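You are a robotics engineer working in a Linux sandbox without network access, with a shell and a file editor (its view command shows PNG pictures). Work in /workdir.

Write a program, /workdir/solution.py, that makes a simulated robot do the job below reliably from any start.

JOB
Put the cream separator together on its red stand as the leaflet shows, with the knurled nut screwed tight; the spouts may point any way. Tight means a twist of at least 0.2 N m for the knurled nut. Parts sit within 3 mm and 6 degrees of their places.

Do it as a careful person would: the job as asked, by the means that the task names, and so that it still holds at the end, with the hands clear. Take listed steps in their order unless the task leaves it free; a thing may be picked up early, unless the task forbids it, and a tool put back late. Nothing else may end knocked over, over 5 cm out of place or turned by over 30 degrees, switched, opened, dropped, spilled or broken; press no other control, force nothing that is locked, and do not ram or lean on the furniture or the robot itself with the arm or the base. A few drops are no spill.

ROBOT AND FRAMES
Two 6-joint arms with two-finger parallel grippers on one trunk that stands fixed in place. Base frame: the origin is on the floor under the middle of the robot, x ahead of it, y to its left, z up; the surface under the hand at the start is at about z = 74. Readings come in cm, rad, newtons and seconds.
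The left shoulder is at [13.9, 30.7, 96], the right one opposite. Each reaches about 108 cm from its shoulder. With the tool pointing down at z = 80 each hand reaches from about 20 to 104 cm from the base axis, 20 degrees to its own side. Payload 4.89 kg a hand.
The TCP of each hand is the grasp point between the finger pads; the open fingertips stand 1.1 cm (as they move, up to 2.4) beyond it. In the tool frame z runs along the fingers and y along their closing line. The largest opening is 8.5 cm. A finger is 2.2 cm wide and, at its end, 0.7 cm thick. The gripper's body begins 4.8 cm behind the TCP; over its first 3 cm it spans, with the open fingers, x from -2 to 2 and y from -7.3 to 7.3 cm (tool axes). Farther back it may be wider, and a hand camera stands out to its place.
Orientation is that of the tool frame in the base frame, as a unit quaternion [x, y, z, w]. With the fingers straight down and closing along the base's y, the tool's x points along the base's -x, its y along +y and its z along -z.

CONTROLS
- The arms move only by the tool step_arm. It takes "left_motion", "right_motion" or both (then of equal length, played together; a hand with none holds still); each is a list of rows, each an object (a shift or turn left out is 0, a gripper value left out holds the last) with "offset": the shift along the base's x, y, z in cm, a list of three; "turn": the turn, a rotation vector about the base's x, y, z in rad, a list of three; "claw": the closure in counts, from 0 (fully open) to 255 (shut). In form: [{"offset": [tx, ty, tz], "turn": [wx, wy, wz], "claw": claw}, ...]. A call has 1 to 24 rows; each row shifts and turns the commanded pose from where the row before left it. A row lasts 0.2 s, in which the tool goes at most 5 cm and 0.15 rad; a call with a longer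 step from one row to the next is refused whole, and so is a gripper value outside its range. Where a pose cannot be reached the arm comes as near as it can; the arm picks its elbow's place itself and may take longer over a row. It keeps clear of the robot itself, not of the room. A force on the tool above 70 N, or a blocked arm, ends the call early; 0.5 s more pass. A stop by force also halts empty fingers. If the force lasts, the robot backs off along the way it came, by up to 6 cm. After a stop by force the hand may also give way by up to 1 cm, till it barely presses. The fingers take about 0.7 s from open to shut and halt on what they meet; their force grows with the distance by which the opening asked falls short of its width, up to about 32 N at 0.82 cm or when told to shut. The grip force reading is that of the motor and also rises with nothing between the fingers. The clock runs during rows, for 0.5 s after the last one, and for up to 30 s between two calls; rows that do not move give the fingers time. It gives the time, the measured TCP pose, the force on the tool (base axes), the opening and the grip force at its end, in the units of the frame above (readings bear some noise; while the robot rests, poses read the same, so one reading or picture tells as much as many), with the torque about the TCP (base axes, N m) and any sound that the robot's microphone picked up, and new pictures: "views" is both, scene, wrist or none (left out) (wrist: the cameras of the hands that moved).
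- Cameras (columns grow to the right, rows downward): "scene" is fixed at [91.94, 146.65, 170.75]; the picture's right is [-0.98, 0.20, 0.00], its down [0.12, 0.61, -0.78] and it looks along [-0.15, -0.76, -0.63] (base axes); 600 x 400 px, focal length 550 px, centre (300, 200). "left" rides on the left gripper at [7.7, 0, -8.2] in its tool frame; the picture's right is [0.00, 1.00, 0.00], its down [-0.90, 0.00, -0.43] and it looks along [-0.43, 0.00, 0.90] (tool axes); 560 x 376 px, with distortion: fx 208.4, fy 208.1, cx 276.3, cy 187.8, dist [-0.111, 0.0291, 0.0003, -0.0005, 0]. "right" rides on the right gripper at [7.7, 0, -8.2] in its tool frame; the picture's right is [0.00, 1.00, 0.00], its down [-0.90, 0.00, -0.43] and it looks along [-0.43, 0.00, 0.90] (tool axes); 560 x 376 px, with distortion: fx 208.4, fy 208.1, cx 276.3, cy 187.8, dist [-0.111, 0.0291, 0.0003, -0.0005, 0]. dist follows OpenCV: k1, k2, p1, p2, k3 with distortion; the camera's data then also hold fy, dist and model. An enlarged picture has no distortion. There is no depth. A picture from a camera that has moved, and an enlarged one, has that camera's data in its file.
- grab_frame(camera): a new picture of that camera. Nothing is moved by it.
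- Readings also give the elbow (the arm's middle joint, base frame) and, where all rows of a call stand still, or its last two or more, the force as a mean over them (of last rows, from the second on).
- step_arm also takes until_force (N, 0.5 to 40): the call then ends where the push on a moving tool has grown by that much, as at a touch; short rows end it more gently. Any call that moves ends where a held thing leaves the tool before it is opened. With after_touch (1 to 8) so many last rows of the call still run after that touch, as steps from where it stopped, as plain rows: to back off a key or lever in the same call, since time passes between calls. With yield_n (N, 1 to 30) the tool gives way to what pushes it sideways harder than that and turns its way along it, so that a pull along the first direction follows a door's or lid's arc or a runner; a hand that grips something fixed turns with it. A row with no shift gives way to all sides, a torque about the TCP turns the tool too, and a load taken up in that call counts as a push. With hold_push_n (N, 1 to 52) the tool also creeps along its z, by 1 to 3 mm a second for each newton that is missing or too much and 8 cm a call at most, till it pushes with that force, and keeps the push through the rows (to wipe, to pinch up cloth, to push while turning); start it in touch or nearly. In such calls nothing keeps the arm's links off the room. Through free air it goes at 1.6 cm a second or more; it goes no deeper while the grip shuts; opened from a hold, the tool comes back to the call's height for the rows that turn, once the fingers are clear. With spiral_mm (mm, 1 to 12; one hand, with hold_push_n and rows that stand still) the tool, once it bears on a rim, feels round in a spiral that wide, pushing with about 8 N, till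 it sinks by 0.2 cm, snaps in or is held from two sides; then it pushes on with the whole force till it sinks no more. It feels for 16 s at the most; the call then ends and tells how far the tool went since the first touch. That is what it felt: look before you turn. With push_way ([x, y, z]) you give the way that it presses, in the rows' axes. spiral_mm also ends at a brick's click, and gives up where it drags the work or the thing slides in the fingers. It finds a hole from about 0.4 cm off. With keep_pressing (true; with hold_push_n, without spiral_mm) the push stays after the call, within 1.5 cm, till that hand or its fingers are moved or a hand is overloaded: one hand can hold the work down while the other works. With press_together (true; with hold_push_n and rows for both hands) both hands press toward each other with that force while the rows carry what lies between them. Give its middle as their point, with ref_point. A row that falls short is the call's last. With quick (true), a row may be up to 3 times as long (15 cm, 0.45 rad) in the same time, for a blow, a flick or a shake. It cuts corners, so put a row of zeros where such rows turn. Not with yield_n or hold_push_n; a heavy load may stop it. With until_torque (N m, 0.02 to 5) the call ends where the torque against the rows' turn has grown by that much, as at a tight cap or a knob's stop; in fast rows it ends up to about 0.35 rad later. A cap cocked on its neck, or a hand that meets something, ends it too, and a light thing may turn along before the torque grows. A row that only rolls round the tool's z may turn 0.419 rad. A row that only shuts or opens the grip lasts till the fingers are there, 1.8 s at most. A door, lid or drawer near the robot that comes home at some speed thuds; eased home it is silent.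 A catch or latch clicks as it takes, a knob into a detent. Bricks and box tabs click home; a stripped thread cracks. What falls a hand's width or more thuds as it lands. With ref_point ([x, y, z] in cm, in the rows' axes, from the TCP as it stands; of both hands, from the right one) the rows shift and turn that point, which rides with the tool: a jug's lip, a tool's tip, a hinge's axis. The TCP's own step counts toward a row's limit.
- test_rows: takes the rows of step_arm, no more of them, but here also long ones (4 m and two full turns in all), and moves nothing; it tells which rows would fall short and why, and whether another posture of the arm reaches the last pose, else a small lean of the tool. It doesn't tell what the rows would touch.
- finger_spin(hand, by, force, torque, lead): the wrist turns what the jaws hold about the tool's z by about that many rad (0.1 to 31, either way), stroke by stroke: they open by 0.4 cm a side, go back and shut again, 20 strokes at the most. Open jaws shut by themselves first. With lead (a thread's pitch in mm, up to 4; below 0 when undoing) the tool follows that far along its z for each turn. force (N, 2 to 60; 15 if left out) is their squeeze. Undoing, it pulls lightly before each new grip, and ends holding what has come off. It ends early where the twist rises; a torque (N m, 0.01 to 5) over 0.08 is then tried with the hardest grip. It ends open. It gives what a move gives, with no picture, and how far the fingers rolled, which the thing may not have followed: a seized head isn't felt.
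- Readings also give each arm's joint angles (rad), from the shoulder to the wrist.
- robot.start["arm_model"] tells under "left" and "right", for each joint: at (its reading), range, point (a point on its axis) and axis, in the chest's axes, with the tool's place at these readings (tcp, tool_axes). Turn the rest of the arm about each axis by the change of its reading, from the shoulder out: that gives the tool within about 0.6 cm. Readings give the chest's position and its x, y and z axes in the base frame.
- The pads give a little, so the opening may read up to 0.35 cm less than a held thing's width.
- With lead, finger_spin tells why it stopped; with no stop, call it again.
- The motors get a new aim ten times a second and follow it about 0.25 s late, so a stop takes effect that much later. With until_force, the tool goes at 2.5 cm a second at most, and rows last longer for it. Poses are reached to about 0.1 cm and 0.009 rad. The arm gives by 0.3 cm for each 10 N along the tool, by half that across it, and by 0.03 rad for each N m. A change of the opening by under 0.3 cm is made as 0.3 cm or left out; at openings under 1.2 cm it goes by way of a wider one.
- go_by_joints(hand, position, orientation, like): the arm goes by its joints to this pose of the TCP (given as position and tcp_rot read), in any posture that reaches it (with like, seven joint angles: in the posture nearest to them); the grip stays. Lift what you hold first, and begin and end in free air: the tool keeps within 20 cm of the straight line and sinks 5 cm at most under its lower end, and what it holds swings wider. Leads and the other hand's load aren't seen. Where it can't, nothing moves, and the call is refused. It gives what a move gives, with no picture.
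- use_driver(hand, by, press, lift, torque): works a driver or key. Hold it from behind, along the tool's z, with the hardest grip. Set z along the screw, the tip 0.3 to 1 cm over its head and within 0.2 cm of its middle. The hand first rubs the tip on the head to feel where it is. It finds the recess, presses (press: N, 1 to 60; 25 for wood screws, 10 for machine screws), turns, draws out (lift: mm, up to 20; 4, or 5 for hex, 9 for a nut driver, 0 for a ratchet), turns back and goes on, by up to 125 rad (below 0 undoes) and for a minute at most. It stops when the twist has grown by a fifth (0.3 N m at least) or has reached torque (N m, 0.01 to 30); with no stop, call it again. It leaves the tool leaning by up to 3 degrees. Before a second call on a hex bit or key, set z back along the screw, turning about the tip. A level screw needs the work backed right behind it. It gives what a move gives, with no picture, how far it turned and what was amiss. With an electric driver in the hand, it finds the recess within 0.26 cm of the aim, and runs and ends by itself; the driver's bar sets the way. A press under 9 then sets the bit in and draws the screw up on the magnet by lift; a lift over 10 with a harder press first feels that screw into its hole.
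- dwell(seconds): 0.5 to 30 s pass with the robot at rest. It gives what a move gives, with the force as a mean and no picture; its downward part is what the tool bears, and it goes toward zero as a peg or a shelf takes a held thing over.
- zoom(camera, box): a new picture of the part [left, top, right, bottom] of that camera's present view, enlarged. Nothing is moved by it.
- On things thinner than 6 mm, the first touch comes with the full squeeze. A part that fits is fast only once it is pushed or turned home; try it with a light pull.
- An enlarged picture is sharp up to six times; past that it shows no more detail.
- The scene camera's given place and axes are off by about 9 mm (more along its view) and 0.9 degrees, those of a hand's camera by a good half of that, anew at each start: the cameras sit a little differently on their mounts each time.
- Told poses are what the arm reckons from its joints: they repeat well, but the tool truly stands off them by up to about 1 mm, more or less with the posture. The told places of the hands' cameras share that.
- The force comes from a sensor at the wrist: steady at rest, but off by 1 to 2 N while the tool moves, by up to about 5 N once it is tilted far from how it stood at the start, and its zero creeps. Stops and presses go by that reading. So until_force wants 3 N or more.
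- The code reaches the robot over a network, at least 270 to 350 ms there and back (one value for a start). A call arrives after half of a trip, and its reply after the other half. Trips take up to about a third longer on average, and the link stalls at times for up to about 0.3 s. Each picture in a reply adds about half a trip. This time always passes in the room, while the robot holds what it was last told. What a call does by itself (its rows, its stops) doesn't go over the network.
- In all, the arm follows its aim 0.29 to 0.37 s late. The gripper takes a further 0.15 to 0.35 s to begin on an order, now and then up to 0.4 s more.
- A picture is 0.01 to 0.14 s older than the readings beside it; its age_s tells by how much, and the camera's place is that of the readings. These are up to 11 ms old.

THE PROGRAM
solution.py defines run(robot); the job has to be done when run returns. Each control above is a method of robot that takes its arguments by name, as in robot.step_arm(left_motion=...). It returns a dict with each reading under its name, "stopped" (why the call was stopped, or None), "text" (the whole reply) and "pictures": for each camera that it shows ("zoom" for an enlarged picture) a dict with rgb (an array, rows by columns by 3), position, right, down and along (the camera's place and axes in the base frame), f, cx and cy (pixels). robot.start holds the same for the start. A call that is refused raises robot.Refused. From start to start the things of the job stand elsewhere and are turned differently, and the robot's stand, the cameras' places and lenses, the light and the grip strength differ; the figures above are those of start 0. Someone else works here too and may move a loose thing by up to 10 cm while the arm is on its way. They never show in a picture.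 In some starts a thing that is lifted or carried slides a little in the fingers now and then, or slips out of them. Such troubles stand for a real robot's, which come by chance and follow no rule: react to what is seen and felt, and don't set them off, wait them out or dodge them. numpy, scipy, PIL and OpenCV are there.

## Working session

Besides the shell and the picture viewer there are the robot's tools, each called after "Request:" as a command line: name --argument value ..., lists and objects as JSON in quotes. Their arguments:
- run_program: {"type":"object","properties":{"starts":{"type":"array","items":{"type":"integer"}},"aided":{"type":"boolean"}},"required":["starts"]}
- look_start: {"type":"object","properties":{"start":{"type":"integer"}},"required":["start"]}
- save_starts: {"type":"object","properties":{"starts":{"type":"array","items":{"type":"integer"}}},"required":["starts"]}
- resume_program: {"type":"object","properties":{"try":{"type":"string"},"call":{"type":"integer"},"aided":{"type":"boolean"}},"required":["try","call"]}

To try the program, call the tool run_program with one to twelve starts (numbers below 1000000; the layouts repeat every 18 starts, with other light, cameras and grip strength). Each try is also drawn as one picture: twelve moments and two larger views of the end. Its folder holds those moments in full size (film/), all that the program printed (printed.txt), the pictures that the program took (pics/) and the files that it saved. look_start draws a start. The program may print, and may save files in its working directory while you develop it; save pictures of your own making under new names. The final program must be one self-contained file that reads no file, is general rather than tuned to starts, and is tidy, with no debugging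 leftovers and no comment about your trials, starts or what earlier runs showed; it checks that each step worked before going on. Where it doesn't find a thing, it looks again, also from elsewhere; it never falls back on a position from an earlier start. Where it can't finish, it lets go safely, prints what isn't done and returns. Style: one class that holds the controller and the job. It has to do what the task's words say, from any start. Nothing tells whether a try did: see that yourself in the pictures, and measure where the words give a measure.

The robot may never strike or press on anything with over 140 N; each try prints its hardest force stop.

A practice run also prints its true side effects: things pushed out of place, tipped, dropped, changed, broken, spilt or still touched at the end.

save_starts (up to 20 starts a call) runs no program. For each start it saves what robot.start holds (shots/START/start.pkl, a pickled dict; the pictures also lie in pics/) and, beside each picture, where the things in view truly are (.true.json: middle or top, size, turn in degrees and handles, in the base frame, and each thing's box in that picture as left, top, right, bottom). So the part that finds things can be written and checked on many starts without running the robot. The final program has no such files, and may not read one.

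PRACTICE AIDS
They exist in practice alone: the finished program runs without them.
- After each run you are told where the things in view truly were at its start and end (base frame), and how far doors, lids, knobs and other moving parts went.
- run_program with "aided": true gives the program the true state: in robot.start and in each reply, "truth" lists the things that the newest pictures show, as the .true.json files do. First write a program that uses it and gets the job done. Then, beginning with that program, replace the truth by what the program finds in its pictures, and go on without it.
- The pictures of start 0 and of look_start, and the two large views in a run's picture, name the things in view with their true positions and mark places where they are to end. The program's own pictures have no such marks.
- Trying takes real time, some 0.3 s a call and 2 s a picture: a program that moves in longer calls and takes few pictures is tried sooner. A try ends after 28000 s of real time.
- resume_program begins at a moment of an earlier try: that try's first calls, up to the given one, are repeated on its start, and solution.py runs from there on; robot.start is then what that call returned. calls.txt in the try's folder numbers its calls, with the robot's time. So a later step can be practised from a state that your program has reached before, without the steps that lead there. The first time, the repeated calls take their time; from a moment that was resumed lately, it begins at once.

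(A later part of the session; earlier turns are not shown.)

```bash
cd /workdir && ls runs | tail -30; for d in runs/012_*; do echo "== $d"; awk '/ADD tap plug/,0' $d/log.txt | cut -c1-330 | grep -v "^.*play.*gap.*$" | head -14; done 2>/dev/null | head -120
```

```text
009_start0
009_start13
009_start15
009_start2
009_start3
009_start7
010_start0
010_start1
010_start5
010_start8
011_start0
011_start1
011_start10
011_start11
011_start12
011_start13
011_start3
011_start4
011_start5
011_start7
011_start8
011_start9
012_start0
012_start10
012_start11
012_start3
012_start4
012_start7
012_start8
012_start9
== runs/012_start0
 78   153 ADD tap plug
 78   153   grip tap plug [49.91  0.16 84.92 -0.52 -0.   -0.  ]
 80   157    fit tap plug q0.77 [50.    0.21 74.8 ] d [0.09 0.06 0.  ] tilt [ 0. -0.] TRUE [49.9  0.2] [74.8, 84.3] tilt 0 yaw -109.0
 86   171    fit tap plug q0.75 [69.6  33.14 99.19] d [-0.12  0.02  0.06] tilt [-0.3  0.7] TRUE [69.6 33.1] [99.1, 108.6] tilt 1 yaw -108.0
 89   179   lowered True foot over table 17.42 seat 17.05
 90   179    PUSH before foot 17.41 TRUE [69.6 33. ] [91.3, 100.8] tilt 1 yaw -108.0 TRUE [69.6 33. ] [88.7, 96.6] tilt 0 yaw -133.0 | stopped in row 15 (left hand): the force on the tool changed by as much as was asked; the commanded pose now lies on the row's line, as far along as the tool got
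 92   197    PUSH spiral foot 16.81 TRUE [69.9 33. ] [90.9, 100.6] tilt 4 yaw -108.0 TRUE [69.7 33.2] [88.7, 96.6] tilt 0 yaw -135.0 | the left tool went since the first touch: [0.48, -0.28, -0.61]
 94   201    PUSH 20 foot 16.47 TRUE [69.9 32.9] [90.6, 100.3] tilt 4 yaw -108.0 TRUE [69.7 33.2] [88.7, 96.6] tilt 0 yaw -135.0 | 
 96   204    PUSH 35 foot 14.14 TRUE [69.9 32.9] [89.8, 99.5] tilt 5 yaw -109.0 TRUE [69.7 33.2] [88.7, 96.6] tilt 0 yaw -135.0 | 
 98   208    PUSH 50 foot 11.38 TRUE [69.9 32.9] [89.8, 99.5] tilt 5 yaw -109.0 TRUE [69.7 33.2] [88.7, 96.6] tilt 0 yaw -135.0 | 
100   211    fit tap plug q0.51 [69.76 33.25 90.94] d [ 0.07  0.21 -0.11] tilt [ 1.6 -0.6] TRUE [70.  32.9] [89.8, 99.5] tilt 5 yaw -109.0
102   214    fit tap plug q0.48 [69.81 33.22 91.09] d [0.13 0.18 0.05] tilt [2.8 1.7] TRUE [70.  32.9] [89.8, 99.5] tilt 5 yaw -109.0
102   214    fit tap plug q0.71 [69.72 33.34 89.83] d [ 0.04  0.3  -2.22] tilt [4.2 4. ] TRUE [70.  32.9] [89.8, 99.5] tilt 5 yaw -109.0
102   214   inspect tap plug False miss [ 0.04  0.3  -1.22]
== runs/012_start10
 78   155 ADD tap plug
 78   155   grip tap plug [53.17 -1.61 84.91 -0.26 -0.    0.  ]
 80   159    fit tap plug q0.78 [53.22 -1.51 74.78] d [0.05 0.1  0.  ] tilt [-0.  0.] TRUE [53.2 -1.5] [74.8, 84.3] tilt 0 yaw -171.0
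 86   173    fit tap plug q0.66 [69.42 32.93 99.24] d [-0.11  0.03  0.05] tilt [-0.1  0.9] TRUE [69.5 32.9] [99.2, 108.7] tilt 0 yaw -171.0
 89   183   lowered True foot over table 16.74 seat 17.05
 90   183    PUSH before foot 16.72 TRUE [69.6 32.9] [90.6, 100.2] tilt 1 yaw -171.0 TRUE [69.6 32.8] [88.7, 96.6] tilt 0 yaw -129.0 | stopped in row 18 (left hand): the force on the tool changed by as much as was asked; the commanded pose now lies on the row's line, as far along as the tool got
 92   201    PUSH spiral foot 15.80 TRUE [69.3 32.8] [89.9, 99.5] tilt 3 yaw -167.0 TRUE [69.5 32.7] [88.7, 96.6] tilt 0 yaw -129.0 | the left tool went since the first touch: [-0.42, -0.07, -0.92]
 94   205    PUSH 20 foot 15.78 TRUE [69.3 32.8] [89.8, 99.5] tilt 4 yaw -167.0 TRUE [69.5 32.7] [88.7, 96.6] tilt 0 yaw -129.0 | 
 96   208    PUSH 35 foot 13.92 TRUE [69.3 32.8] [89.8, 99.5] tilt 4 yaw -167.0 TRUE [69.5 32.7] [88.7, 96.6] tilt 0 yaw -129.0 | 
 98   212    PUSH 50 foot 11.32 TRUE [69.4 32.8] [89.9, 99.5] tilt 2 yaw -168.0 TRUE [69.5 32.7] [88.7, 96.6] tilt 0 yaw -130.0 | 
100   216    fit tap plug q0.47 [69.4  32.82 91.13] d [-0.12 -0.06  0.1 ] tilt [-0.3 -0.1] TRUE [69.4 32.8] [89.9, 99.5] tilt 2 yaw -168.0
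102   218    fit tap plug q0.65 [69.42 32.82 90.77] d [-0.11 -0.06 -0.27] tilt [-0.9 -1.8] TRUE [69.4 32.8] [89.9, 99.5] tilt 2 yaw -168.0
102   218   inspect tap plug True miss [-0.11 -0.06 -0.27]
102   218 PRINT The separator is put together.
== runs/012_start11
 77   153 ADD tap plug
 77   153   grip tap plug [50.67 -5.84 84.93 -0.26 -0.   -0.  ]
 79   157    fit tap plug q0.78 [50.75 -5.79 74.79] d [ 0.08  0.06 -0.01] tilt [0. 0.] TRUE [50.8 -5.8] [74.8, 84.3] tilt 0 yaw -173.0
 85   172    fit tap plug q0.75 [69.49 32.82 99.2 ] d [-0.14 -0.03  0.03] tilt [0.  0.6] TRUE [69.7 32.8] [99.2, 108.7] tilt 0 yaw -173.0
 87   180   lowered False foot over table 16.65 seat 17.05
 88   180    PUSH before foot 16.66 TRUE [69.7 32.9] [90.6, 100.2] tilt 1 yaw -173.0 TRUE [69.6 33. ] [88.7, 96.6] tilt 0 yaw -135.0 | 
 90   196    PUSH spiral foot 15.43 TRUE [69.8 32.4] [90.1, 99.8] tilt 6 yaw -165.0 TRUE [69.5 32.4] [88.3, 97.5] tilt 3 yaw -138.0 | the left tool went since the first touch: [0.32, -0.51, -0.94] stopped in row 4 (left hand): it sank and bears again, or is held from two sides; the commanded pose is now the measured one
 92   200    PUSH 20 foot 15.35 TRUE [69.9 32.4] [90.0, 99.7] tilt 6 yaw -165.0 TRUE [69.5 32.4] [88.3, 97.4] tilt 3 yaw -138.0 | 
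 94   203    PUSH 35 foot 11.97 TRUE [69.9 32.6] [89.8, 99.5] tilt 7 yaw -166.0 TRUE [69.5 32.7] [88.7, 96.6] tilt 0 yaw -138.0 | 
 96   207    PUSH 50 foot 11.33 TRUE [69.9 32.5] [89.8, 99.5] tilt 6 yaw -167.0 TRUE [69.5 32.7] [88.7, 96.6] tilt 0 yaw -138.0 | 
 98   211    fit tap plug q0.42 [69.78 32.66 90.77] d [ 0.14 -0.25 -0.29] tilt [ 0.1 -1.6] TRUE [69.9 32.6] [89.8, 99.5] tilt 7 yaw -168.0
100   213    fit tap plug q0.52 [70.03 32.66 90.81] d [ 0.39 -0.26 -0.25] tilt [ 0.7 -0.2] TRUE [69.9 32.6] [89.8, 99.5] tilt 7 yaw -168.0
100   213    fit tap plug q0.68 [69.34 32.84 89.84] d [-0.3  -0.08 -2.21] tilt [2.3 6.3] TRUE [69.9 32.6] [89.8, 99.5] tilt 7 yaw -168.0
100   213   inspect tap plug False miss [-0.3  -0.08 -1.21]
== runs/012_start3
130   308 ADD tap plug
130   308   grip tap plug [ 33.9  -41.01  84.74  -2.11   0.     0.  ]
132   312    fit tap plug q0.78 [ 34.21 -41.05  74.64] d [ 0.27 -0.05  0.03] tilt [ 0.1 -0.2] TRUE [ 34.2 -40.8] [74.8, 84.3] tilt 0 yaw -150.0
139   328    fit tap plug q0.75 [ 72.75 -26.03 105.62] d [0.08 0.13 0.11] tilt [ 0.6 -0.3] TRUE [ 72.7 -25.9] [105.6, 115.1] tilt 0 yaw -150.0
142   336   lowered True foot over table 23.76 seat 23.30
143   336    PUSH before foot 23.76 TRUE [ 72.6 -26.1] [97.7, 107.3] tilt 1 yaw -150.0 TRUE [ 72.6 -26.1] [95.1, 103.0] tilt 0 yaw 176.0 | stopped in row 14 (right hand): the force on the tool changed by as much as was asked; the commanded pose now lies on the row's line, as far along as the tool got
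145   348    PUSH spiral foot 22.22 TRUE [ 72.7 -26.2] [96.3, 105.8] tilt 2 yaw -149.0 TRUE [ 72.6 -26.3] [95.1, 103.0] tilt 0 yaw 176.0 | the right tool went since the first touch: [0.23, -0.04, -1.57] stopped in row 4 (right hand): it sank and bears again, or is held from two sides; the commanded pose is now the measured one
147   352    PUSH 20 foot 22.03 TRUE [ 72.8 -26.2] [96.3, 105.8] tilt 3 yaw -148.0 TRUE [ 72.6 -26.3] [95.1, 103.0] tilt 0 yaw 176.0 | 
149   355    PUSH 35 foot 18.50 TRUE [ 72.8 -26.2] [96.3, 105.9] tilt 3 yaw -148.0 TRUE [ 72.6 -26.3] [95.1, 103.0] tilt 0 yaw 177.0 | 
151   359    PUSH 50 foot 16.99 TRUE [ 72.8 -26.2] [96.3, 105.8] tilt 3 yaw -147.0 TRUE [ 72.7 -26.3] [95.1, 103.0] tilt 0 yaw 177.0 | 
153   363    fit tap plug q0.48 [ 72.76 -26.34  96.78] d [ 0.14 -0.11 -0.52] tilt [-1.4  2.9] TRUE [ 72.8 -26.2] [96.3, 105.9] tilt 3 yaw -147.0
155   368    fit tap plug q0.05 [ 72.62 -26.21  97.3 ] d [-0.01  0.02 -0.  ] tilt [-0.4 -0.2] TRUE [ 75.4 -25.7] [108.4, 118.0] tilt 2 yaw -25.0
155   368    fit tap plug q0.14 [ 72.8  -26.3   99.87] d [ 0.17 -0.06  1.56] tilt [-10.1   4.2] TRUE [ 75.4 -25.7] [108.4, 118.0] tilt 2 yaw -25.0
155   368   inspect tap plug False miss [-0.01  0.02 -0.  ]
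== runs/012_start4
126   313 ADD tap plug
126   313   grip tap plug [ 34.99 -32.92  84.76   2.63  -0.     0.  ]
128   318    fit tap plug q0.71 [ 35.04 -32.85  74.66] d [0.02 0.08 0.02] tilt [-0.  -0.1] TRUE [ 35.1 -32.9] [74.8, 84.3] tilt 0 yaw -148.0
134   332    fit tap plug q0.83 [ 72.56 -25.69 105.64] d [ 0.09 -0.01  0.11] tilt [-0.5 -0.5] TRUE [ 72.5 -25.8] [105.6, 115.2] tilt 0 yaw -148.0
137   341   lowered True foot over table 23.72 seat 23.30
138   341    PUSH before foot 23.70 TRUE [ 72.4 -25.8] [97.7, 107.3] tilt 1 yaw -148.0 TRUE [ 72.4 -25.9] [95.1, 103.0] tilt 0 yaw 178.0 | stopped in row 15 (right hand): the force on the tool changed by as much as was asked; the commanded pose now lies on the row's line, as far along as the tool got
140   346    PUSH spiral foot 22.97 TRUE [ 72.4 -25.8] [96.9, 106.5] tilt 1 yaw -148.0 TRUE [ 72.4 -25.9] [95.1, 103.0] tilt 0 yaw 178.0 | the right tool went since the first touch: [0.07, -0.08, -0.76] stopped in row 4 (right hand): it sank and bears again, or is held from two sides; the commanded pose is now the measured one
142   350    PUSH 20 foot 22.31 TRUE [ 72.5 -25.9] [96.3, 105.8] tilt 1 yaw -148.0 TRUE [ 72.4 -25.9] [95.1, 103.0] tilt 0 yaw 178.0 | 
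144   354    PUSH 35 foot 19.62 TRUE [ 72.5 -25.8] [96.3, 105.8] tilt 1 yaw -148.0 TRUE [ 72.4 -25.9] [95.1, 103.0] tilt 0 yaw 178.0 | 
146   357    PUSH 50 foot 17.85 TRUE [ 72.5 -25.8] [96.3, 105.8] tilt 0 yaw -145.0 TRUE [ 72.4 -25.9] [95.1, 103.0] tilt 0 yaw 178.0 | 
148   361    fit tap plug q0.71 [ 72.7  -25.8   96.43] d [ 0.25 -0.12 -0.85] tilt [-0.3 -0.4] TRUE [ 72.6 -25.8] [96.3, 105.8] tilt 0 yaw -145.0
148   361   inspect tap plug True miss [ 0.25 -0.12 -0.85]
148   361 PRINT The separator is put together.
148   361 END
== runs/012_start7
129   304 ADD tap plug
129   304   grip tap plug [ 32.07 -31.22  84.67  -1.85   0.     0.  ]
131   308    fit tap plug q0.65 [ 32.01 -31.3   74.56] d [-0.1  -0.12  0.02] tilt [ 0.2 -0.3] TRUE [ 32.  -31.2] [74.8, 84.3] tilt 0 yaw 167.0
138   324    fit tap plug q0.66 [ 72.73 -25.59 105.79] d [0.12 0.35 0.13] tilt [ 2.  -0.4] TRUE [ 72.6 -25.7] [105.9, 115.4] tilt 0 yaw 167.0
141   333   lowered True foot over table 23.57 seat 23.30
142   333    PUSH before foot 23.56 TRUE [ 72.6 -25.9] [97.7, 107.2] tilt 2 yaw 167.0 TRUE [ 72.5 -26. ] [95.1, 103.0] tilt 0 yaw 180.0 | stopped in row 16 (right hand): the force on the tool changed by as much as was asked; the commanded pose now lies on the row's line, as far along as the tool got
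144   342    PUSH spiral foot 22.10 TRUE [ 72.5 -25.9] [96.3, 105.9] tilt 3 yaw 170.0 TRUE [ 72.5 -26.1] [95.1, 103.0] tilt 0 yaw 180.0 | the right tool went since the first touch: [-0.13, 0.05, -1.46] stopped in row 4 (right hand): it sank and bears again, or is held from two sides; the commanded pose is now the measured one
146   346    PUSH 20 foot 22.10 TRUE [ 72.5 -25.9] [96.3, 105.9] tilt 3 yaw 170.0 TRUE [ 72.5 -26.1] [95.1, 103.0] tilt 0 yaw 180.0 | 
148   349    PUSH 35 foot 20.07 TRUE [ 72.5 -25.9] [96.3, 105.9] tilt 3 yaw 170.0 TRUE [ 72.5 -26.1] [95.1, 103.0] tilt 0 yaw 180.0 | 
150   352    PUSH 50 foot 17.96 TRUE [ 72.5 -25.9] [96.3, 105.9] tilt 3 yaw 171.0 TRUE [ 72.5 -26.1] [95.1, 103.0] tilt 0 yaw 180.0 | 
152   356    fit tap plug q0.65 [ 72.7  -25.93  96.45] d [ 0.09  0.04 -0.84] tilt [-1.5 -0.3] TRUE [ 72.6 -25.9] [96.3, 105.9] tilt 3 yaw 171.0
152   356   inspect tap plug True miss [ 0.09  0.04 -0.84]
152   356 PRINT The separator is put together.
152   356 END
== runs/012_start8
 88   171 ADD tap plug
 88   171   grip tap plug [49.89  0.33 84.92 -0.   -0.    0.  ]
 90   175    fit tap plug q0.83 [49.97  0.43 74.8 ] d [0.08 0.1  0.01] tilt [-0.  0.] TRUE [49.8  0.4] [74.8, 84.3] tilt 0 yaw -121.0
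 96   190    fit tap plug q0.71 [69.58 32.88 99.33] d [-0.2  -0.02  0.09] tilt [0.6 0.8] TRUE [69.6 32.9] [99.2, 108.8] tilt 1 yaw -121.0
 99   198   lowered True foot over table 17.45 seat 17.05
100   198    PUSH before foot 17.45 TRUE [69.8 32.8] [91.3, 100.8] tilt 1 yaw -121.0 TRUE [69.7 32.8] [88.7, 96.6] tilt 0 yaw -136.0 | stopped in row 15 (left hand): the force on the tool changed by as much as was asked; the commanded pose now lies on the row's line, as far along as the tool got
102   216    PUSH spiral foot 16.77 TRUE [69.8 32.6] [90.8, 100.4] tilt 2 yaw -116.0 TRUE [69.7 32.6] [88.7, 96.6] tilt 0 yaw -136.0 | the left tool went since the first touch: [0.16, -0.35, -0.65]
104   220    PUSH 20 foot 15.79 TRUE [69.8 32.5] [89.9, 99.4] tilt 2 yaw -116.0 TRUE [69.7 32.6] [88.7, 96.6] tilt 0 yaw -136.0 | 
106   224    PUSH 35 foot 13.16 TRUE [69.8 32.5] [89.9, 99.4] tilt 2 yaw -116.0 TRUE [69.7 32.6] [88.7, 96.6] tilt 0 yaw -136.0 | 
108   227    PUSH 50 foot 11.50 TRUE [69.8 32.5] [89.9, 99.4] tilt 1 yaw -115.0 TRUE [69.7 32.6] [88.7, 96.6] tilt 0 yaw -136.0 | 
110   231    fit tap plug q0.51 [69.75 32.62 90.71] d [-0.03 -0.23 -0.34] tilt [ 0.5 -0.9] TRUE [69.9 32.6] [89.9, 99.4] tilt 2 yaw -116.0
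112   233    fit tap plug q0.44 [69.79 32.64 90.96] d [ 0.01 -0.21 -0.08] tilt [0.5 1.2] TRUE [69.9 32.6] [89.9, 99.4] tilt 2 yaw -116.0
112   233    fit tap plug q0.70 [69.78 32.54 89.83] d [ 0.   -0.31 -2.22] tilt [-0.   2.5] TRUE [69.9 32.6] [89.9, 99.4] tilt 2 yaw -116.0
112   233   inspect tap plug True miss [ 0.   -0.31 -1.22]
== runs/012_start9
 78   151 ADD tap plug
 78   151   grip tap plug [48.92 -3.16 84.92  0.   -0.   -0.  ]
 80   155    fit tap plug q0.84 [49.02 -3.18 74.81] d [ 0.1  -0.01  0.01] tilt [-0.  0.] TRUE [49.  -3.2] [74.8, 84.3] tilt 0 yaw -155.0
 86   170    fit tap plug q0.79 [69.47 32.8  99.24] d [-0.17 -0.02  0.07] tilt [-0.4  0.8] TRUE [69.6 32.8] [99.2, 108.7] tilt 0 yaw -155.0
 89   178   lowered True foot over table 17.43 seat 17.05
 90   178    PUSH before foot 17.43 TRUE [69.6 32.7] [91.3, 100.9] tilt 1 yaw -155.0 TRUE [69.6 32.8] [88.7, 96.6] tilt 0 yaw -129.0 | stopped in row 15 (left hand): the force on the tool changed by as much as was asked; the commanded pose now lies on the row's line, as far along as the tool got
 92   196    PUSH spiral foot 16.94 TRUE [69.5 32.8] [91.0, 100.7] tilt 4 yaw -151.0 TRUE [69.7 32.8] [88.7, 96.6] tilt 0 yaw -129.0 | the left tool went since the first touch: [-0.24, 0.21, -0.49]
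 94   199    PUSH 20 foot 16.64 TRUE [69.6 32.9] [90.7, 100.4] tilt 3 yaw -151.0 TRUE [69.7 32.8] [88.7, 96.6] tilt 0 yaw -129.0 | 
 96   203    PUSH 35 foot 14.16 TRUE [69.6 32.9] [89.9, 99.5] tilt 3 yaw -151.0 TRUE [69.7 32.8] [88.7, 96.6] tilt 0 yaw -129.0 | 
 98   206    PUSH 50 foot 11.41 TRUE [69.6 32.9] [89.9, 99.4] tilt 2 yaw -152.0 TRUE [69.7 32.8] [88.7, 96.6] tilt 0 yaw -129.0 | 
100   210    fit tap plug q0.50 [69.67 32.98 90.7 ] d [ 0.16  0.13 -0.35] tilt [-0.1 -0.9] TRUE [69.7 32.9] [89.9, 99.4] tilt 2 yaw -152.0
102   212    fit tap plug q0.62 [69.62 32.95 90.85] d [ 0.1   0.11 -0.2 ] tilt [-0.2 -1.6] TRUE [69.7 32.9] [89.9, 99.4] tilt 2 yaw -152.0
102   212   inspect tap plug True miss [ 0.1   0.11 -0.2 ]
102   212 PRINT The separator is put together.
```

```bash
cd /workdir && for d in runs/012_*; do echo "== $d"; awk '/ADD tap plug/,0' $d/log.txt | grep "play" | cut -c1-150 | sed -n 3,8p; done 2>/dev/null; for d in runs/011_*; do echo "== $d"; awk '/ADD tap plug/,0' $d/log.txt | grep -E "lowered|force=5" | cut -c1-150 | head -3; done; grep -h -A12 '"tap plug"' shots/0/pics/*scene*.true.json | head -60
```

```text
== runs/012_start0
 89   179    play l 18 force=5 [ 69.57  33.02 101.44] F 0.1 0.2 1.0 T -0.04 0.02 0.0 gap 1.8 | STOP row 15 (left hand): the force on the tool ch
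 91   197    play l 4 ush_n=9 _mm=4 ay=[0, 0, -1] [ 70.04  32.75 100.84] F 1.2 3.0 6.2 T 0.13 -0.07 -0.01 gap 1.75 
 93   201    play l 10 ush_n=20 ay=[0, 0, -1] [ 70.08  32.69 100.5 ] F 0.6 0.5 18.3 T -0.03 -0.04 0.0 gap 1.75 
 95   204    play l 10 ush_n=35 ay=[0, 0, -1] [70.09 32.67 98.17] F 0.1 2.6 23.8 T -0.01 -0.08 0.02 gap 1.75 
 97   208    play l 10 ush_n=50 ay=[0, 0, -1] [70.15 32.73 95.4 ] F -2.4 4.3 49.4 T 0.16 0.17 0.0 gap 1.39 
106   222    play l 4 force=8 [70.46 32.51 99.89] F -0.4 0.2 0.4 T -0.01 -0.08 0.01 gap 4.01 
== runs/012_start10
 89   183    play l 18 force=5 [ 69.53  32.92 100.87] F 0.0 0.3 0.9 T -0.02 -0.03 0.02 gap 1.81 | STOP row 18 (left hand): the force on the tool ch
 91   201    play l 4 ush_n=9 _mm=4 ay=[0, 0, -1] [69.1  32.85 99.94] F 1.6 -2.6 8.0 T -0.19 0.02 0.0 gap 1.77 
 93   205    play l 10 ush_n=20 ay=[0, 0, -1] [69.09 32.92 99.92] F 0.6 -1.5 20.5 T -0.1 0.01 0.0 gap 1.77 
 95   208    play l 10 ush_n=35 ay=[0, 0, -1] [69.12 32.92 98.06] F -0.9 -1.2 24.8 T -0.19 -0.04 -0.01 gap 1.73 
 97   212    play l 10 ush_n=50 ay=[0, 0, -1] [69.16 32.86 95.46] F -4.4 -2.4 49.1 T -0.17 0.17 0.0 gap 1.41 
== runs/012_start11
 87   180    play l 18 force=5 [ 69.7   32.96 100.78] F 0.6 0.0 2.6 T -0.02 0.12 -0.01 gap 1.81 
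 89   196    play l 4 ush_n=20 _mm=4 ay=[0, 0, -1] [70.01 32.46 99.55] F 0.6 0.0 2.2 T -0.04 -0.01 -0.04 gap 1.78 | STOP row 4 (left hand): it sank an
 91   200    play l 10 ush_n=20 ay=[0, 0, -1] [70.08 32.43 99.47] F 0.6 -0.8 20.5 T -0.05 0.07 -0.03 gap 1.78 
 93   203    play l 10 ush_n=35 ay=[0, 0, -1] [70.14 32.51 96.09] F -0.1 0.2 11.7 T 0.09 0.06 0.01 gap 1.59 
 95   207    play l 10 ush_n=50 ay=[0, 0, -1] [70.21 32.47 95.45] F -4.1 -0.5 50.0 T 0.02 0.29 0.04 gap 1.37 
104   221    play l 4 force=8 [70.43 32.44 99.98] F 0.5 0.3 1.1 T -0.06 0.04 0.01 gap 4.0 
== runs/012_start3
142   336    play r 18 force=5 [ 72.49 -26.36 107.78] F 0.8 0.4 1.0 T -0.06 0.07 0.0 gap 1.79 | STOP row 14 (right hand): the force on the tool c
144   348    play r 4 ush_n=20 _mm=4 ay=[0, 0, -1] [ 72.72 -26.42 106.24] F 0.1 0.8 1.2 T -0.13 0.12 0.02 gap 1.76 | STOP row 4 (right hand): it sank 
146   352    play r 10 ush_n=20 ay=[0, 0, -1] [ 72.8  -26.36 106.05] F -1.2 0.2 19.2 T 0.07 0.22 0.03 gap 1.76 
148   355    play r 10 ush_n=35 ay=[0, 0, -1] [ 72.84 -26.42 102.52] F 0.2 1.2 14.1 T -0.09 0.08 0.01 gap 1.6 
150   359    play r 10 ush_n=50 ay=[0, 0, -1] [ 72.91 -26.4  101.01] F -1.6 0.1 39.8 T 0.01 0.14 0.0 gap 1.72 
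== runs/012_start4
137   341    play r 18 force=5 [ 72.42 -25.77 107.67] F 0.2 -0.4 0.8 T -0.05 0.02 -0.02 gap 1.76 | STOP row 15 (right hand): the force on the tool c
139   346    play r 4 ush_n=9 _mm=4 ay=[0, 0, -1] [ 72.49 -25.85 106.94] F 0.8 -0.3 0.0 T -0.03 0.06 -0.01 gap 1.76 | STOP row 4 (right hand): it sank
141   350    play r 10 ush_n=20 ay=[0, 0, -1] [ 72.51 -25.85 106.28] F -1.6 -0.6 18.1 T -0.04 0.13 -0.02 gap 1.76 
143   354    play r 10 ush_n=35 ay=[0, 0, -1] [ 72.55 -25.83 103.59] F 0.0 -1.2 19.0 T 0.02 0.04 -0.02 gap 1.8 
145   357    play r 10 ush_n=50 ay=[0, 0, -1] [ 72.59 -25.85 101.82] F -4.3 -2.7 49.3 T 0.04 0.23 0.0 gap 1.4 
== runs/012_start7
141   333    play r 18 force=5 [ 72.52 -25.92 107.54] F 0.5 -0.9 0.7 T 0.18 0.06 0.01 gap 1.8 | STOP row 16 (right hand): the force on the tool c
143   342    play r 4 ush_n=20 _mm=4 ay=[0, 0, -1] [ 72.38 -25.84 106.07] F 0.4 -1.4 1.5 T 0.19 -0.11 0.03 gap 1.76 | STOP row 4 (right hand): it sank
145   346    play r 10 ush_n=20 ay=[0, 0, -1] [ 72.36 -25.84 106.07] F -1.0 -1.6 18.8 T 0.11 -0.02 0.02 gap 1.76 
147   349    play r 10 ush_n=35 ay=[0, 0, -1] [ 72.43 -25.83 104.04] F -0.3 -0.5 25.0 T 0.17 -0.01 0.01 gap 1.73 
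149   352    play r 10 ush_n=50 ay=[0, 0, -1] [ 72.47 -25.84 101.93] F -3.7 -1.2 48.6 T 0.1 0.14 -0.02 gap 1.48 
== runs/012_start8
 99   198    play l 18 force=5 [ 69.86  32.86 101.48] F 0.0 -0.2 1.0 T 0.01 0.02 0.02 gap 1.79 | STOP row 15 (left hand): the force on the tool ch
101   216    play l 4 ush_n=9 _mm=4 ay=[0, 0, -1] [ 69.98  32.51 100.8 ] F 1.8 3.3 7.3 T 0.18 -0.15 0.0 gap 1.76 
103   220    play l 10 ush_n=20 ay=[0, 0, -1] [69.95 32.48 99.82] F -2.1 2.5 17.7 T 0.24 0.09 0.02 gap 1.76 
105   224    play l 10 ush_n=35 ay=[0, 0, -1] [70.   32.45 97.19] F -0.3 2.0 19.3 T 0.02 0.02 0.03 gap 1.79 
107   227    play l 10 ush_n=50 ay=[0, 0, -1] [70.05 32.55 95.53] F -5.5 5.2 50.8 T 0.24 0.22 0.01 gap 1.47 
== runs/012_start9
 89   178    play l 18 force=5 [ 69.55  32.7  101.51] F 0.1 0.4 0.5 T -0.09 0.04 0.02 gap 1.8 | STOP row 15 (left hand): the force on the tool ch
 91   196    play l 4 ush_n=20 _mm=4 ay=[0, 0, -1] [ 69.33  32.89 101.02] F -1.7 -3.1 8.4 T -0.3 0.12 -0.02 gap 1.77 
 93   199    play l 10 ush_n=20 ay=[0, 0, -1] [ 69.35  32.94 100.72] F -2.4 -1.5 18.5 T -0.28 0.05 -0.02 gap 1.8 
 95   203    play l 10 ush_n=35 ay=[0, 0, -1] [69.44 32.94 98.24] F -0.2 -1.5 22.8 T -0.24 0.04 0.02 gap 1.72 
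 97   206    play l 10 ush_n=50 ay=[0, 0, -1] [69.49 32.92 95.48] F -3.4 -1.0 50.1 T -0.14 0.27 0.04 gap 1.39 
== runs/011_start0
118   238    play l 19 force=5 [ 69.67  32.93 108.28] F 0.0 0.2 0.8 T -0.08 0.01 0.0 gap 1.8 | STOP row 9 (left hand): the force on the tool cha
118   238   lowered True foot over table 24.15 seat 21.70
123   247    play l 19 force=5 [ 69.66  32.91 107.9 ] F 0.1 -0.4 0.8 T 0.0 -0.05 0.0 gap 1.8 | STOP row 9 (left hand): the force on the tool cha
== runs/011_start1
== runs/011_start10
120   248    play l 20 force=5 [ 69.64  32.93 106.99] F 0.0 -0.2 -0.4 T -0.05 -0.02 0.01 gap 1.81 | STOP row 11 (left hand): the force on the tool ch
120   248   lowered True foot over table 22.96 seat 21.70
== runs/011_start11
285   684    play l 20 force=5 [ 69.52  32.89 106.44] F 0.9 0.5 2.0 T -0.07 0.13 -0.01 gap 1.78 | STOP row 14 (left hand): the force on the tool ch
285   684   lowered True foot over table 22.40 seat 21.70
== runs/011_start12
486  1007    play l 20 force=5 [ 69.93  32.8  107.08] F 1.2 -0.6 -0.4 T 0.05 0.1 0.02 gap 1.8 | STOP row 11 (left hand): the force on the tool ch
486  1007   lowered True foot over table 22.93 seat 21.70
== runs/011_start13
274   645    play l 20 force=5 [ 69.72  32.88 107.18] F 0.7 -2.1 1.2 T 0.28 0.11 0.01 gap 1.82 | STOP row 11 (left hand): the force on the tool ch
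274   645   lowered True foot over table 23.06 seat 21.70
== runs/011_start3
== runs/011_start4
== runs/011_start5
== runs/011_start7
 89   173    play r 19 force=5 [ 72.37 -26.06 101.32] F -0.1 -1.1 0.5 T 0.07 0.0 0.0 gap 1.8 | STOP row 9 (right hand): the force on the tool ch
 89   173   lowered True foot over table 17.31 seat 15.45
 94   182    play r 19 force=5 [ 72.44 -26.14 101.33] F -0.6 -0.8 -2.9 T 0.1 -0.08 0.01 gap 1.8 | STOP row 9 (right hand): the force on the tool ch
== runs/011_start8
376   695    play l 20 force=5 [ 69.72  32.94 107.79] F 0.2 0.8 1.3 T -0.1 0.07 0.01 gap 1.79 | STOP row 10 (left hand): the force on the tool ch
376   695   lowered True foot over table 23.82 seat 21.70
381   704    play l 20 force=5 [ 69.96  32.98 107.87] F 0.3 0.4 -1.8 T -0.03 0.02 0.0 gap 1.79 | STOP row 10 (left hand): the force on the tool ch
== runs/011_start9
{"time_s": 0.0, "things": [{"name": "bowl bottom", "centre": [57.4, 40.1, 78.6], "size": [7.8, 7.8, 9.3], "yaw": -145.0, "tilt": 0, "foot_top_z": [74.0, 83.3], "box": [337, 189, 366, 228]}, {"name": "rubber ring", "centre": [61.5, 5.4, 76.1], "size": [7.6, 7.6, 0.3], "yaw": -134.0, "tilt": 0, "foot_top_z": [76.0, 76.3], "box": [298, 137, 322, 151]}, {"name": "skimming disc", "centre": [42.2, 26.6, 77.5], "size": [5.8, 5.7, 2.0], "yaw": -135.0, "tilt": 0, "foot_top_z": [76.4, 78.5], "box": [381, 166, 401, 180]}, {"name": "skimming disc", "centre": [36.2, 20.6, 77.5], "size": [5.8, 5.7, 2.0], "yaw": -135.0, "tilt": 0, "foot_top_z": [76.4, 78.5], "box": [393, 152, 413, 166]}, {"name": "skimming disc", "centre": [30.2, 14.5, 77.5], "size": [5.8, 5.7, 2.0], "yaw": -135.0, "tilt": 0, "foot_top_z": [76.4, 78.5], "box": [405, 139, 424, 152]}, {"name": "skimming disc", "centre": [48.2, 20.7, 77.5], "size": [5.8, 5.7, 2.0],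 "yaw": -135.0, "tilt": 0, "foot_top_z": [76.4, 78.5], "box": [355, 157, 374, 171]}, {"name": "skimming disc", "centre": [42.2, 14.6, 77.5], "size": [5.8, 5.7, 2.0], "yaw": -135.0, "tilt": 0, "foot_top_z": [76.4, 78.5], "box": [368, 144, 387, 157]}, {"name": "necked disc", "centre": [36.3, 8.6, 78.2], "size": [5.8, 5.7, 3.6], "yaw": -135.0, "tilt": 0, "foot_top_z": [76.4, 80.0], "box": [381, 127, 399, 144]}, {"name": "bowl hood", "centre": [62.9, 21.2, 77.6], "size": [7.2, 7.2, 7.2], "yaw": -120.0, "tilt": 0, "foot_top_z": [74.0, 81.2], "box": [305, 156, 329, 185]}, {"name": "skim milk spout", "centre": [108.9, 44.1, 77.5], "size": [17.1, 11.2, 7.1], "yaw": -140.0, "tilt": 0, "foot_top_z": [74.0, 81.1], "box": [121, 222, 183, 280]}, {"name": "cream spout", "centre": [85.5, 40.4, 75.6], "size": [16.1, 11.2, 3.3], "yaw": 42.0, "tilt": 0, "foot_top_z": [74.0, 77.3], "box": [226, 206, 276, 249]}, {"name": "float chamber", "centre": [77.0, 56.8, 76.3], "size": [11.2, 11.2, 4.7], "yaw": -142.0, "tilt": 0, "foot_top_z": [74.0, 78.7], "box": [269, 244, 315, 290]}, {"name": "float", "centre": [66.0, 44.8, 75.4], "size": [5.6, 5.6, 2.8], "yaw": -146.0, "tilt": 0, "foot_top_z": [74.0, 76.8], "box": [315, 224, 336, 241]}, {"name": "milk tank", "centre": [90.5, 67.5, 77.9], "size": [18.0, 17.5, 7.9], "yaw": -135.0, "tilt": 0, "foot_top_z": [74.0, 81.9], "box": [196, 263, 282, 338]}, {"name": "tap plug", "centre": [49.9, 0.2, 79.5], "size": [1.8, 1.8, 9.5], "yaw": -109.0, "tilt": 0, "foot_top_z": [74.8, 84.3], "box": [339, 108, 345, 130]}, {"name": "knurled nut", "centre": [59.0, -7.2, 74.6], "size": [3.0, 2.9, 1.2], "yaw": -169.0, "tilt": 0, "foot_top_z": [74.0, 75.2], "box": [305, 123, 314, 130]}]}
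```

```bash
cd /workdir && grep -H "PRINT" runs/01[0-2]_*/log.txt runs/00[6-9]_*/log.txt 2>/dev/null | cut -c1-170 | sed 's/runs\///; s/log.txt//' | head -90; grep -l "left the" runs/*/log.txt | head
```

```text
010_start0/:332   748 PRINT Trying again: the milk tank is out of reach
010_start0/:332   748 PRINT Trying again: the milk tank is out of reach
010_start0/:332   748 PRINT Trying again: the milk tank is out of reach
010_start0/:332   748 PRINT Trying again: the milk tank is out of reach
010_start0/:332   748 PRINT Trying again: the milk tank is out of reach
010_start0/:332   748 PRINT Trying again: the milk tank is out of reach
010_start0/:332   748 PRINT Not finished: the milk tank could not be fitted. Not fitted: milk tank, tap plug.
010_start1/:129   346 PRINT The separator is put together.
010_start5/: 59   120 PRINT Trying again: the rubber ring is out of reach
010_start5/: 59   120 PRINT Trying again: the rubber ring is out of reach
010_start5/: 59   120 PRINT Trying again: the rubber ring is out of reach
010_start5/: 59   120 PRINT Trying again: the rubber ring is out of reach
010_start5/: 59   120 PRINT Trying again: the rubber ring is out of reach
010_start5/: 59   120 PRINT Trying again: the rubber ring is out of reach
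010_start5/: 59   120 PRINT Not finished: the rubber ring could not be fitted. Not fitted: rubber ring, skimming disc.
010_start8/: 45    90 PRINT Trying again: the skim milk spout slipped from the fingers
010_start8/: 71   132 PRINT Trying again: there is no clear way for the left hand
010_start8/: 71   132 PRINT Trying again: there is no clear way for the left hand
010_start8/: 71   132 PRINT Trying again: there is no clear way for the left hand
010_start8/: 71   132 PRINT Trying again: there is no clear way for the left hand
010_start8/: 71   132 PRINT Trying again: there is no clear way for the left hand
010_start8/: 71   132 PRINT Trying again: there is no clear way for the left hand
010_start8/: 71   132 PRINT Not finished: the skim milk spout could not be fitted. Not fitted: skim milk spout, cream spout, float chamber, float, milk tank, 
011_start0/:153   302 PRINT Trying again: the tap plug does not go down onto its seat
011_start0/:192   374 PRINT Trying again: the tap plug does not go down onto its seat
011_start0/:230   444 PRINT Trying again: the tap plug does not go down onto its seat
011_start0/:271   519 PRINT Trying again: the tap plug does not go down onto its seat
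011_start0/:312   593 PRINT Trying again: the tap plug does not go down onto its seat
011_start0/:351   664 PRINT Trying again: the tap plug does not go down onto its seat
011_start0/:391   737 PRINT Trying again: the tap plug does not go down onto its seat
011_start0/:391   737 PRINT Not finished: the tap plug could not be fitted. Not fitted: skimming disc, skimming disc, necked disc, bowl hood, knurled nut, ski
011_start1/:135   324 PRINT The separator is put together.
011_start10/:124   253 PRINT The separator is put together.
011_start11/:287   686 PRINT The separator is put together.
011_start12/:283   649 PRINT Trying again: the float does not go down onto its seat
011_start12/:322   716 PRINT Trying again: the float does not go down onto its seat
011_start12/:362   783 PRINT Trying again: the float does not go down onto its seat
011_start12/:402   850 PRINT Trying again: the float does not go down onto its seat
011_start12/:440   916 PRINT Trying again: the float does not go down onto its seat
011_start12/:490  1012 PRINT The separator is put together.
011_start13/:278   650 PRINT The separator is put together.
011_start3/: 24    34 PRINT Not finished: there is no clear way for the right hand. Not fitted: bowl bottom, rubber ring, skimming disc, skimming disc, skimmi
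011_start4/: 30    60 PRINT Trying again: the fingers did not close on the bowl bottom
011_start4/: 32    62 PRINT Trying again: the bowl bottom is not where it was
011_start4/:126   314 PRINT The separator is put together.
011_start5/:118   296 PRINT The separator is put together.
011_start7/:128   246 PRINT Trying again: the tap plug is not where it was
011_start7/:152   281 PRINT Not finished: the tap plug is nowhere to be seen. Not fitted: skimming disc, skimming disc, skimming disc, necked disc, bowl hood,
011_start8/:125   240 PRINT Trying again: the float does not go down onto its seat
011_start8/:166   312 PRINT Trying again: the float does not go down onto its seat
011_start8/:204   380 PRINT Trying again: the float does not go down onto its seat
011_start8/:244   449 PRINT Trying again: the float does not go down onto its seat
011_start8/:284   519 PRINT Trying again: the float does not go down onto its seat
011_start8/:323   590 PRINT Trying again: the float does not go down onto its seat
011_start8/:412   761 PRINT Trying again: the tap plug does not go down onto its seat
011_start8/:450   833 PRINT Trying again: the tap plug does not go down onto its seat
011_start8/:489   906 PRINT Trying again: the tap plug does not go down onto its seat
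011_start8/:529   981 PRINT Trying again: the tap plug does not go down onto its seat
011_start8/:567  1056 PRINT Trying again: the tap plug does not go down onto its seat
011_start8/:607  1133 PRINT Trying again: the tap plug does not go down onto its seat
011_start8/:648  1212 PRINT Trying again: the tap plug does not go down onto its seat
011_start8/:648  1212 PRINT Not finished: the tap plug could not be fitted. Not fitted: skimming disc, skimming disc, necked disc, bowl hood, knurled nut, ski
011_start9/: 55   108 PRINT Trying again: the skim milk spout is out of reach
011_start9/: 58   111 PRINT Trying again: the skim milk spout is out of reach
011_start9/: 61   114 PRINT Trying again: the skim milk spout is out of reach
011_start9/: 64   117 PRINT Trying again: the skim milk spout is out of reach
011_start9/: 67   120 PRINT Trying again: the skim milk spout is out of reach
011_start9/: 70   124 PRINT Trying again: the skim milk spout is out of reach
011_start9/: 70   124 PRINT Not finished: the skim milk spout could not be fitted. Not fitted: bowl bottom, rubber ring, skimming disc, skimming disc, skimmin
012_start0/:126   271 PRINT The separator is put together.
012_start10/:102   218 PRINT The separator is put together.
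012_start11/:124   273 PRINT The separator is put together.
012_start3/:157   370 PRINT Trying again: the tap plug is not where it was
012_start3/:181   407 PRINT Not finished: the tap plug is nowhere to be seen. Not fitted: skimming disc, skimming disc, necked disc, bowl hood, knurled nut, s
012_start4/:148   361 PRINT The separator is put together.
012_start7/:152   356 PRINT The separator is put together.
012_start8/: 59   115 PRINT Trying again: the fingers did not close on the float
012_start8/: 61   117 PRINT Trying again: the float is not where it was
012_start8/:112   233 PRINT The separator is put together.
012_start9/:102   212 PRINT The separator is put together.
runs/010_start8/log.txt
```

```bash
cd /workdir; cat mock.py | head -80
```

```text
"""kinematic stand-in for planner debugging: vision answers from truth"""
from vt import *
class Refused(Exception): pass
class Mock:
    Refused=Refused
    def __init__(s,n):
        s.start=pickle.load(open(f'shots/{n}/start.pkl','rb')); s.st={k:v for k,v in s.start.items()}; s.t=0; s.A=None; s.calls=0; s.minroom=[]
    def step_arm(s,until_force=None,until_torque=None,hold_push_n=None,spiral_mm=None,push_way=None,**k):
        (h,rows),=k.items(); h=h.split('_')[0]; A=s.A; assert 0<len(rows)<=24; s.st=dict(s.st); s.st['stopped']=None; s.t+=.9; s.calls+=1
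        T=frame(s.st[h+'_position'],Rotation.from_quat(s.st[h+'_tcp_rot']).as_matrix())
        for r in rows:
            o,w=np.array(r.get('offset',[0,0,0])),np.array(r.get('turn',[0,0,0.]))
            assert norm(o)<=5 and (norm(w)<=.15 or (norm(o)==0 and norm(w)<.419)),r
            T=frame(T[:3,3]+o,spin(w)@T[:3,:3]); s.t+=max(.2,norm(o)/2.5 if until_force else 0)
            if A.arm(T[None],h,0)[2][0]<-1: print('   UNREACH',h,T[:3,3],A.arm(T[None],h,0)[2])
            if 'claw' in r:
                s.st[h+'_finger_gap']=max(8.5*(1-r['claw']/255),s.width if r['claw']==255 and len(rows)==1 else 0); s.t+=1 if len(r)==1 else 0
            if until_force==5 and A.held and (T@A.held.grip)[2,3]<A.held.goal[2,3]+(.85 if 'nut' in A.held.kind else 0): s.st['stopped']='force'; break
            if until_torque:
                s.rolled+=norm(w)
                if s.rolled>33: s.st['stopped']='torque'; break
        s.st[h+'_position']=T[:3,3]; s.st[h+'_tcp_rot']=Rotation.from_matrix(T[:3,:3]).as_quat(); return s.st
    def zoom(s,camera,box): s.t+=.6; return {'pictures':{'zoom':s.start['pictures'][camera]}}
    def grab_frame(s,camera): s.t+=.6; return s.start
class M(Assembler):
    def spot_stand(s,v): return np.array([72.55,-26.1,74] if s.B else [69.65,32.95,74]),2
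    def find_leaflet(s,v): s.leaflet=frame([74+s.j*.5,-41.5+s.j*.6,74])@turned(3.125) if s.B else frame([82+s.j*.7,23.3+s.j*.7,74])@turned(-2.356)
    def calibrate(s,v): return True
    def recognise(s,v,fallen=False):
        s.waiting=[NS(kind=k,pose=frame(p)@turned(a-(1.57 if 'ring' in k else 0))) for k,p,a in s.T]
    def fit(s,kind,pose,*a,**k): return pose,.9
    def tint_match(s,*a): return 1
    def shows_rubber(s,*a): return True
    def twist_home(s,*a): return True
    def drag(s,sp,p): s.robot.width=1.4; a=sp.pose[:3,3].copy(); r=s.pipe_pinch(sp,sp.pose)[1]; super().drag(sp,p); s.note.append(f"DRAG r{r:.1f} t{p[:3,2].round(2)} {a[:2].round(1)}->{sp.pose[:2,3].round(1)} wall{s.ways_to_take(sp)[2].max():.1f}")
    def swing_pipe(s,sp): super().swing_pipe(sp); s.note.append(f"SWING ->{np.degrees(np.arctan2(*sp.pose[1::-1,0])):.0f}")
    def plan_sweep(s,sp,pts):
        w=super().plan_sweep(sp,pts)
        if w is not None: s.note.append(f'sweep r{s.room_without(sp,w,1.8).round(1)} t{w[:,:2,2].round(2).tolist()} yaw{s.poses_of(w,s.hand)[:,3].round(1)}')
        return w
    def with_heading(s,k,p,v): return p
    def take(s,t): s.robot.width=PARTS[t.kind]['grip'][3]; super().take(t); q=s.poses_of(s.tool()[None],s.hand)[0]; s.note.append(f"{t.kind[:8]} y{q[3]:.1f} t{-q[5]:.1f} r{s.clearance(frame(-3*UP)@s.tool()[None],s.hand,2,near=s.waiting[:0]+[t])[0]:.1f}")
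    def hold_hood(s,t):
        s.robot.width=7.2; super().hold_hood(t); s.robot.width=2.95; s.robot.rolled=0; q=s.poses_of(s.tool(s.helper)[None],s.helper)[0]; s.note.append(f"HOLD y{q[3]:.2f} t{-q[5]:.1f} r{s.clearance(s.tool(s.helper)[None],s.helper,8,near=s.stack)[0]:.1f}")
    def roll_rows(s,a,st):
        if a>0 and not s.note[-1].startswith('str'): s.note.append(f'stroke {a:.1f}')
        return super().roll_rows(a,st)
if __name__=='__main__':
  for n in map(int,sys.argv[1:]):
    r=Mock(n); A=M(r); r.A=A; A.B=n in(3,4,7); A.T=truth(n); A.note=[]; A.j=(n%3-1)*2; t0=time.time(); r.width=0
    if len(A.T)!=16: print(n,'truth has',len(A.T),'missing',set(ORDER)-{t[0] for t in A.T})
    A.run(); print(n,f't={r.t:.0f} calls={r.calls} cpu={time.time()-t0:.0f}','|'.join(A.note))
```

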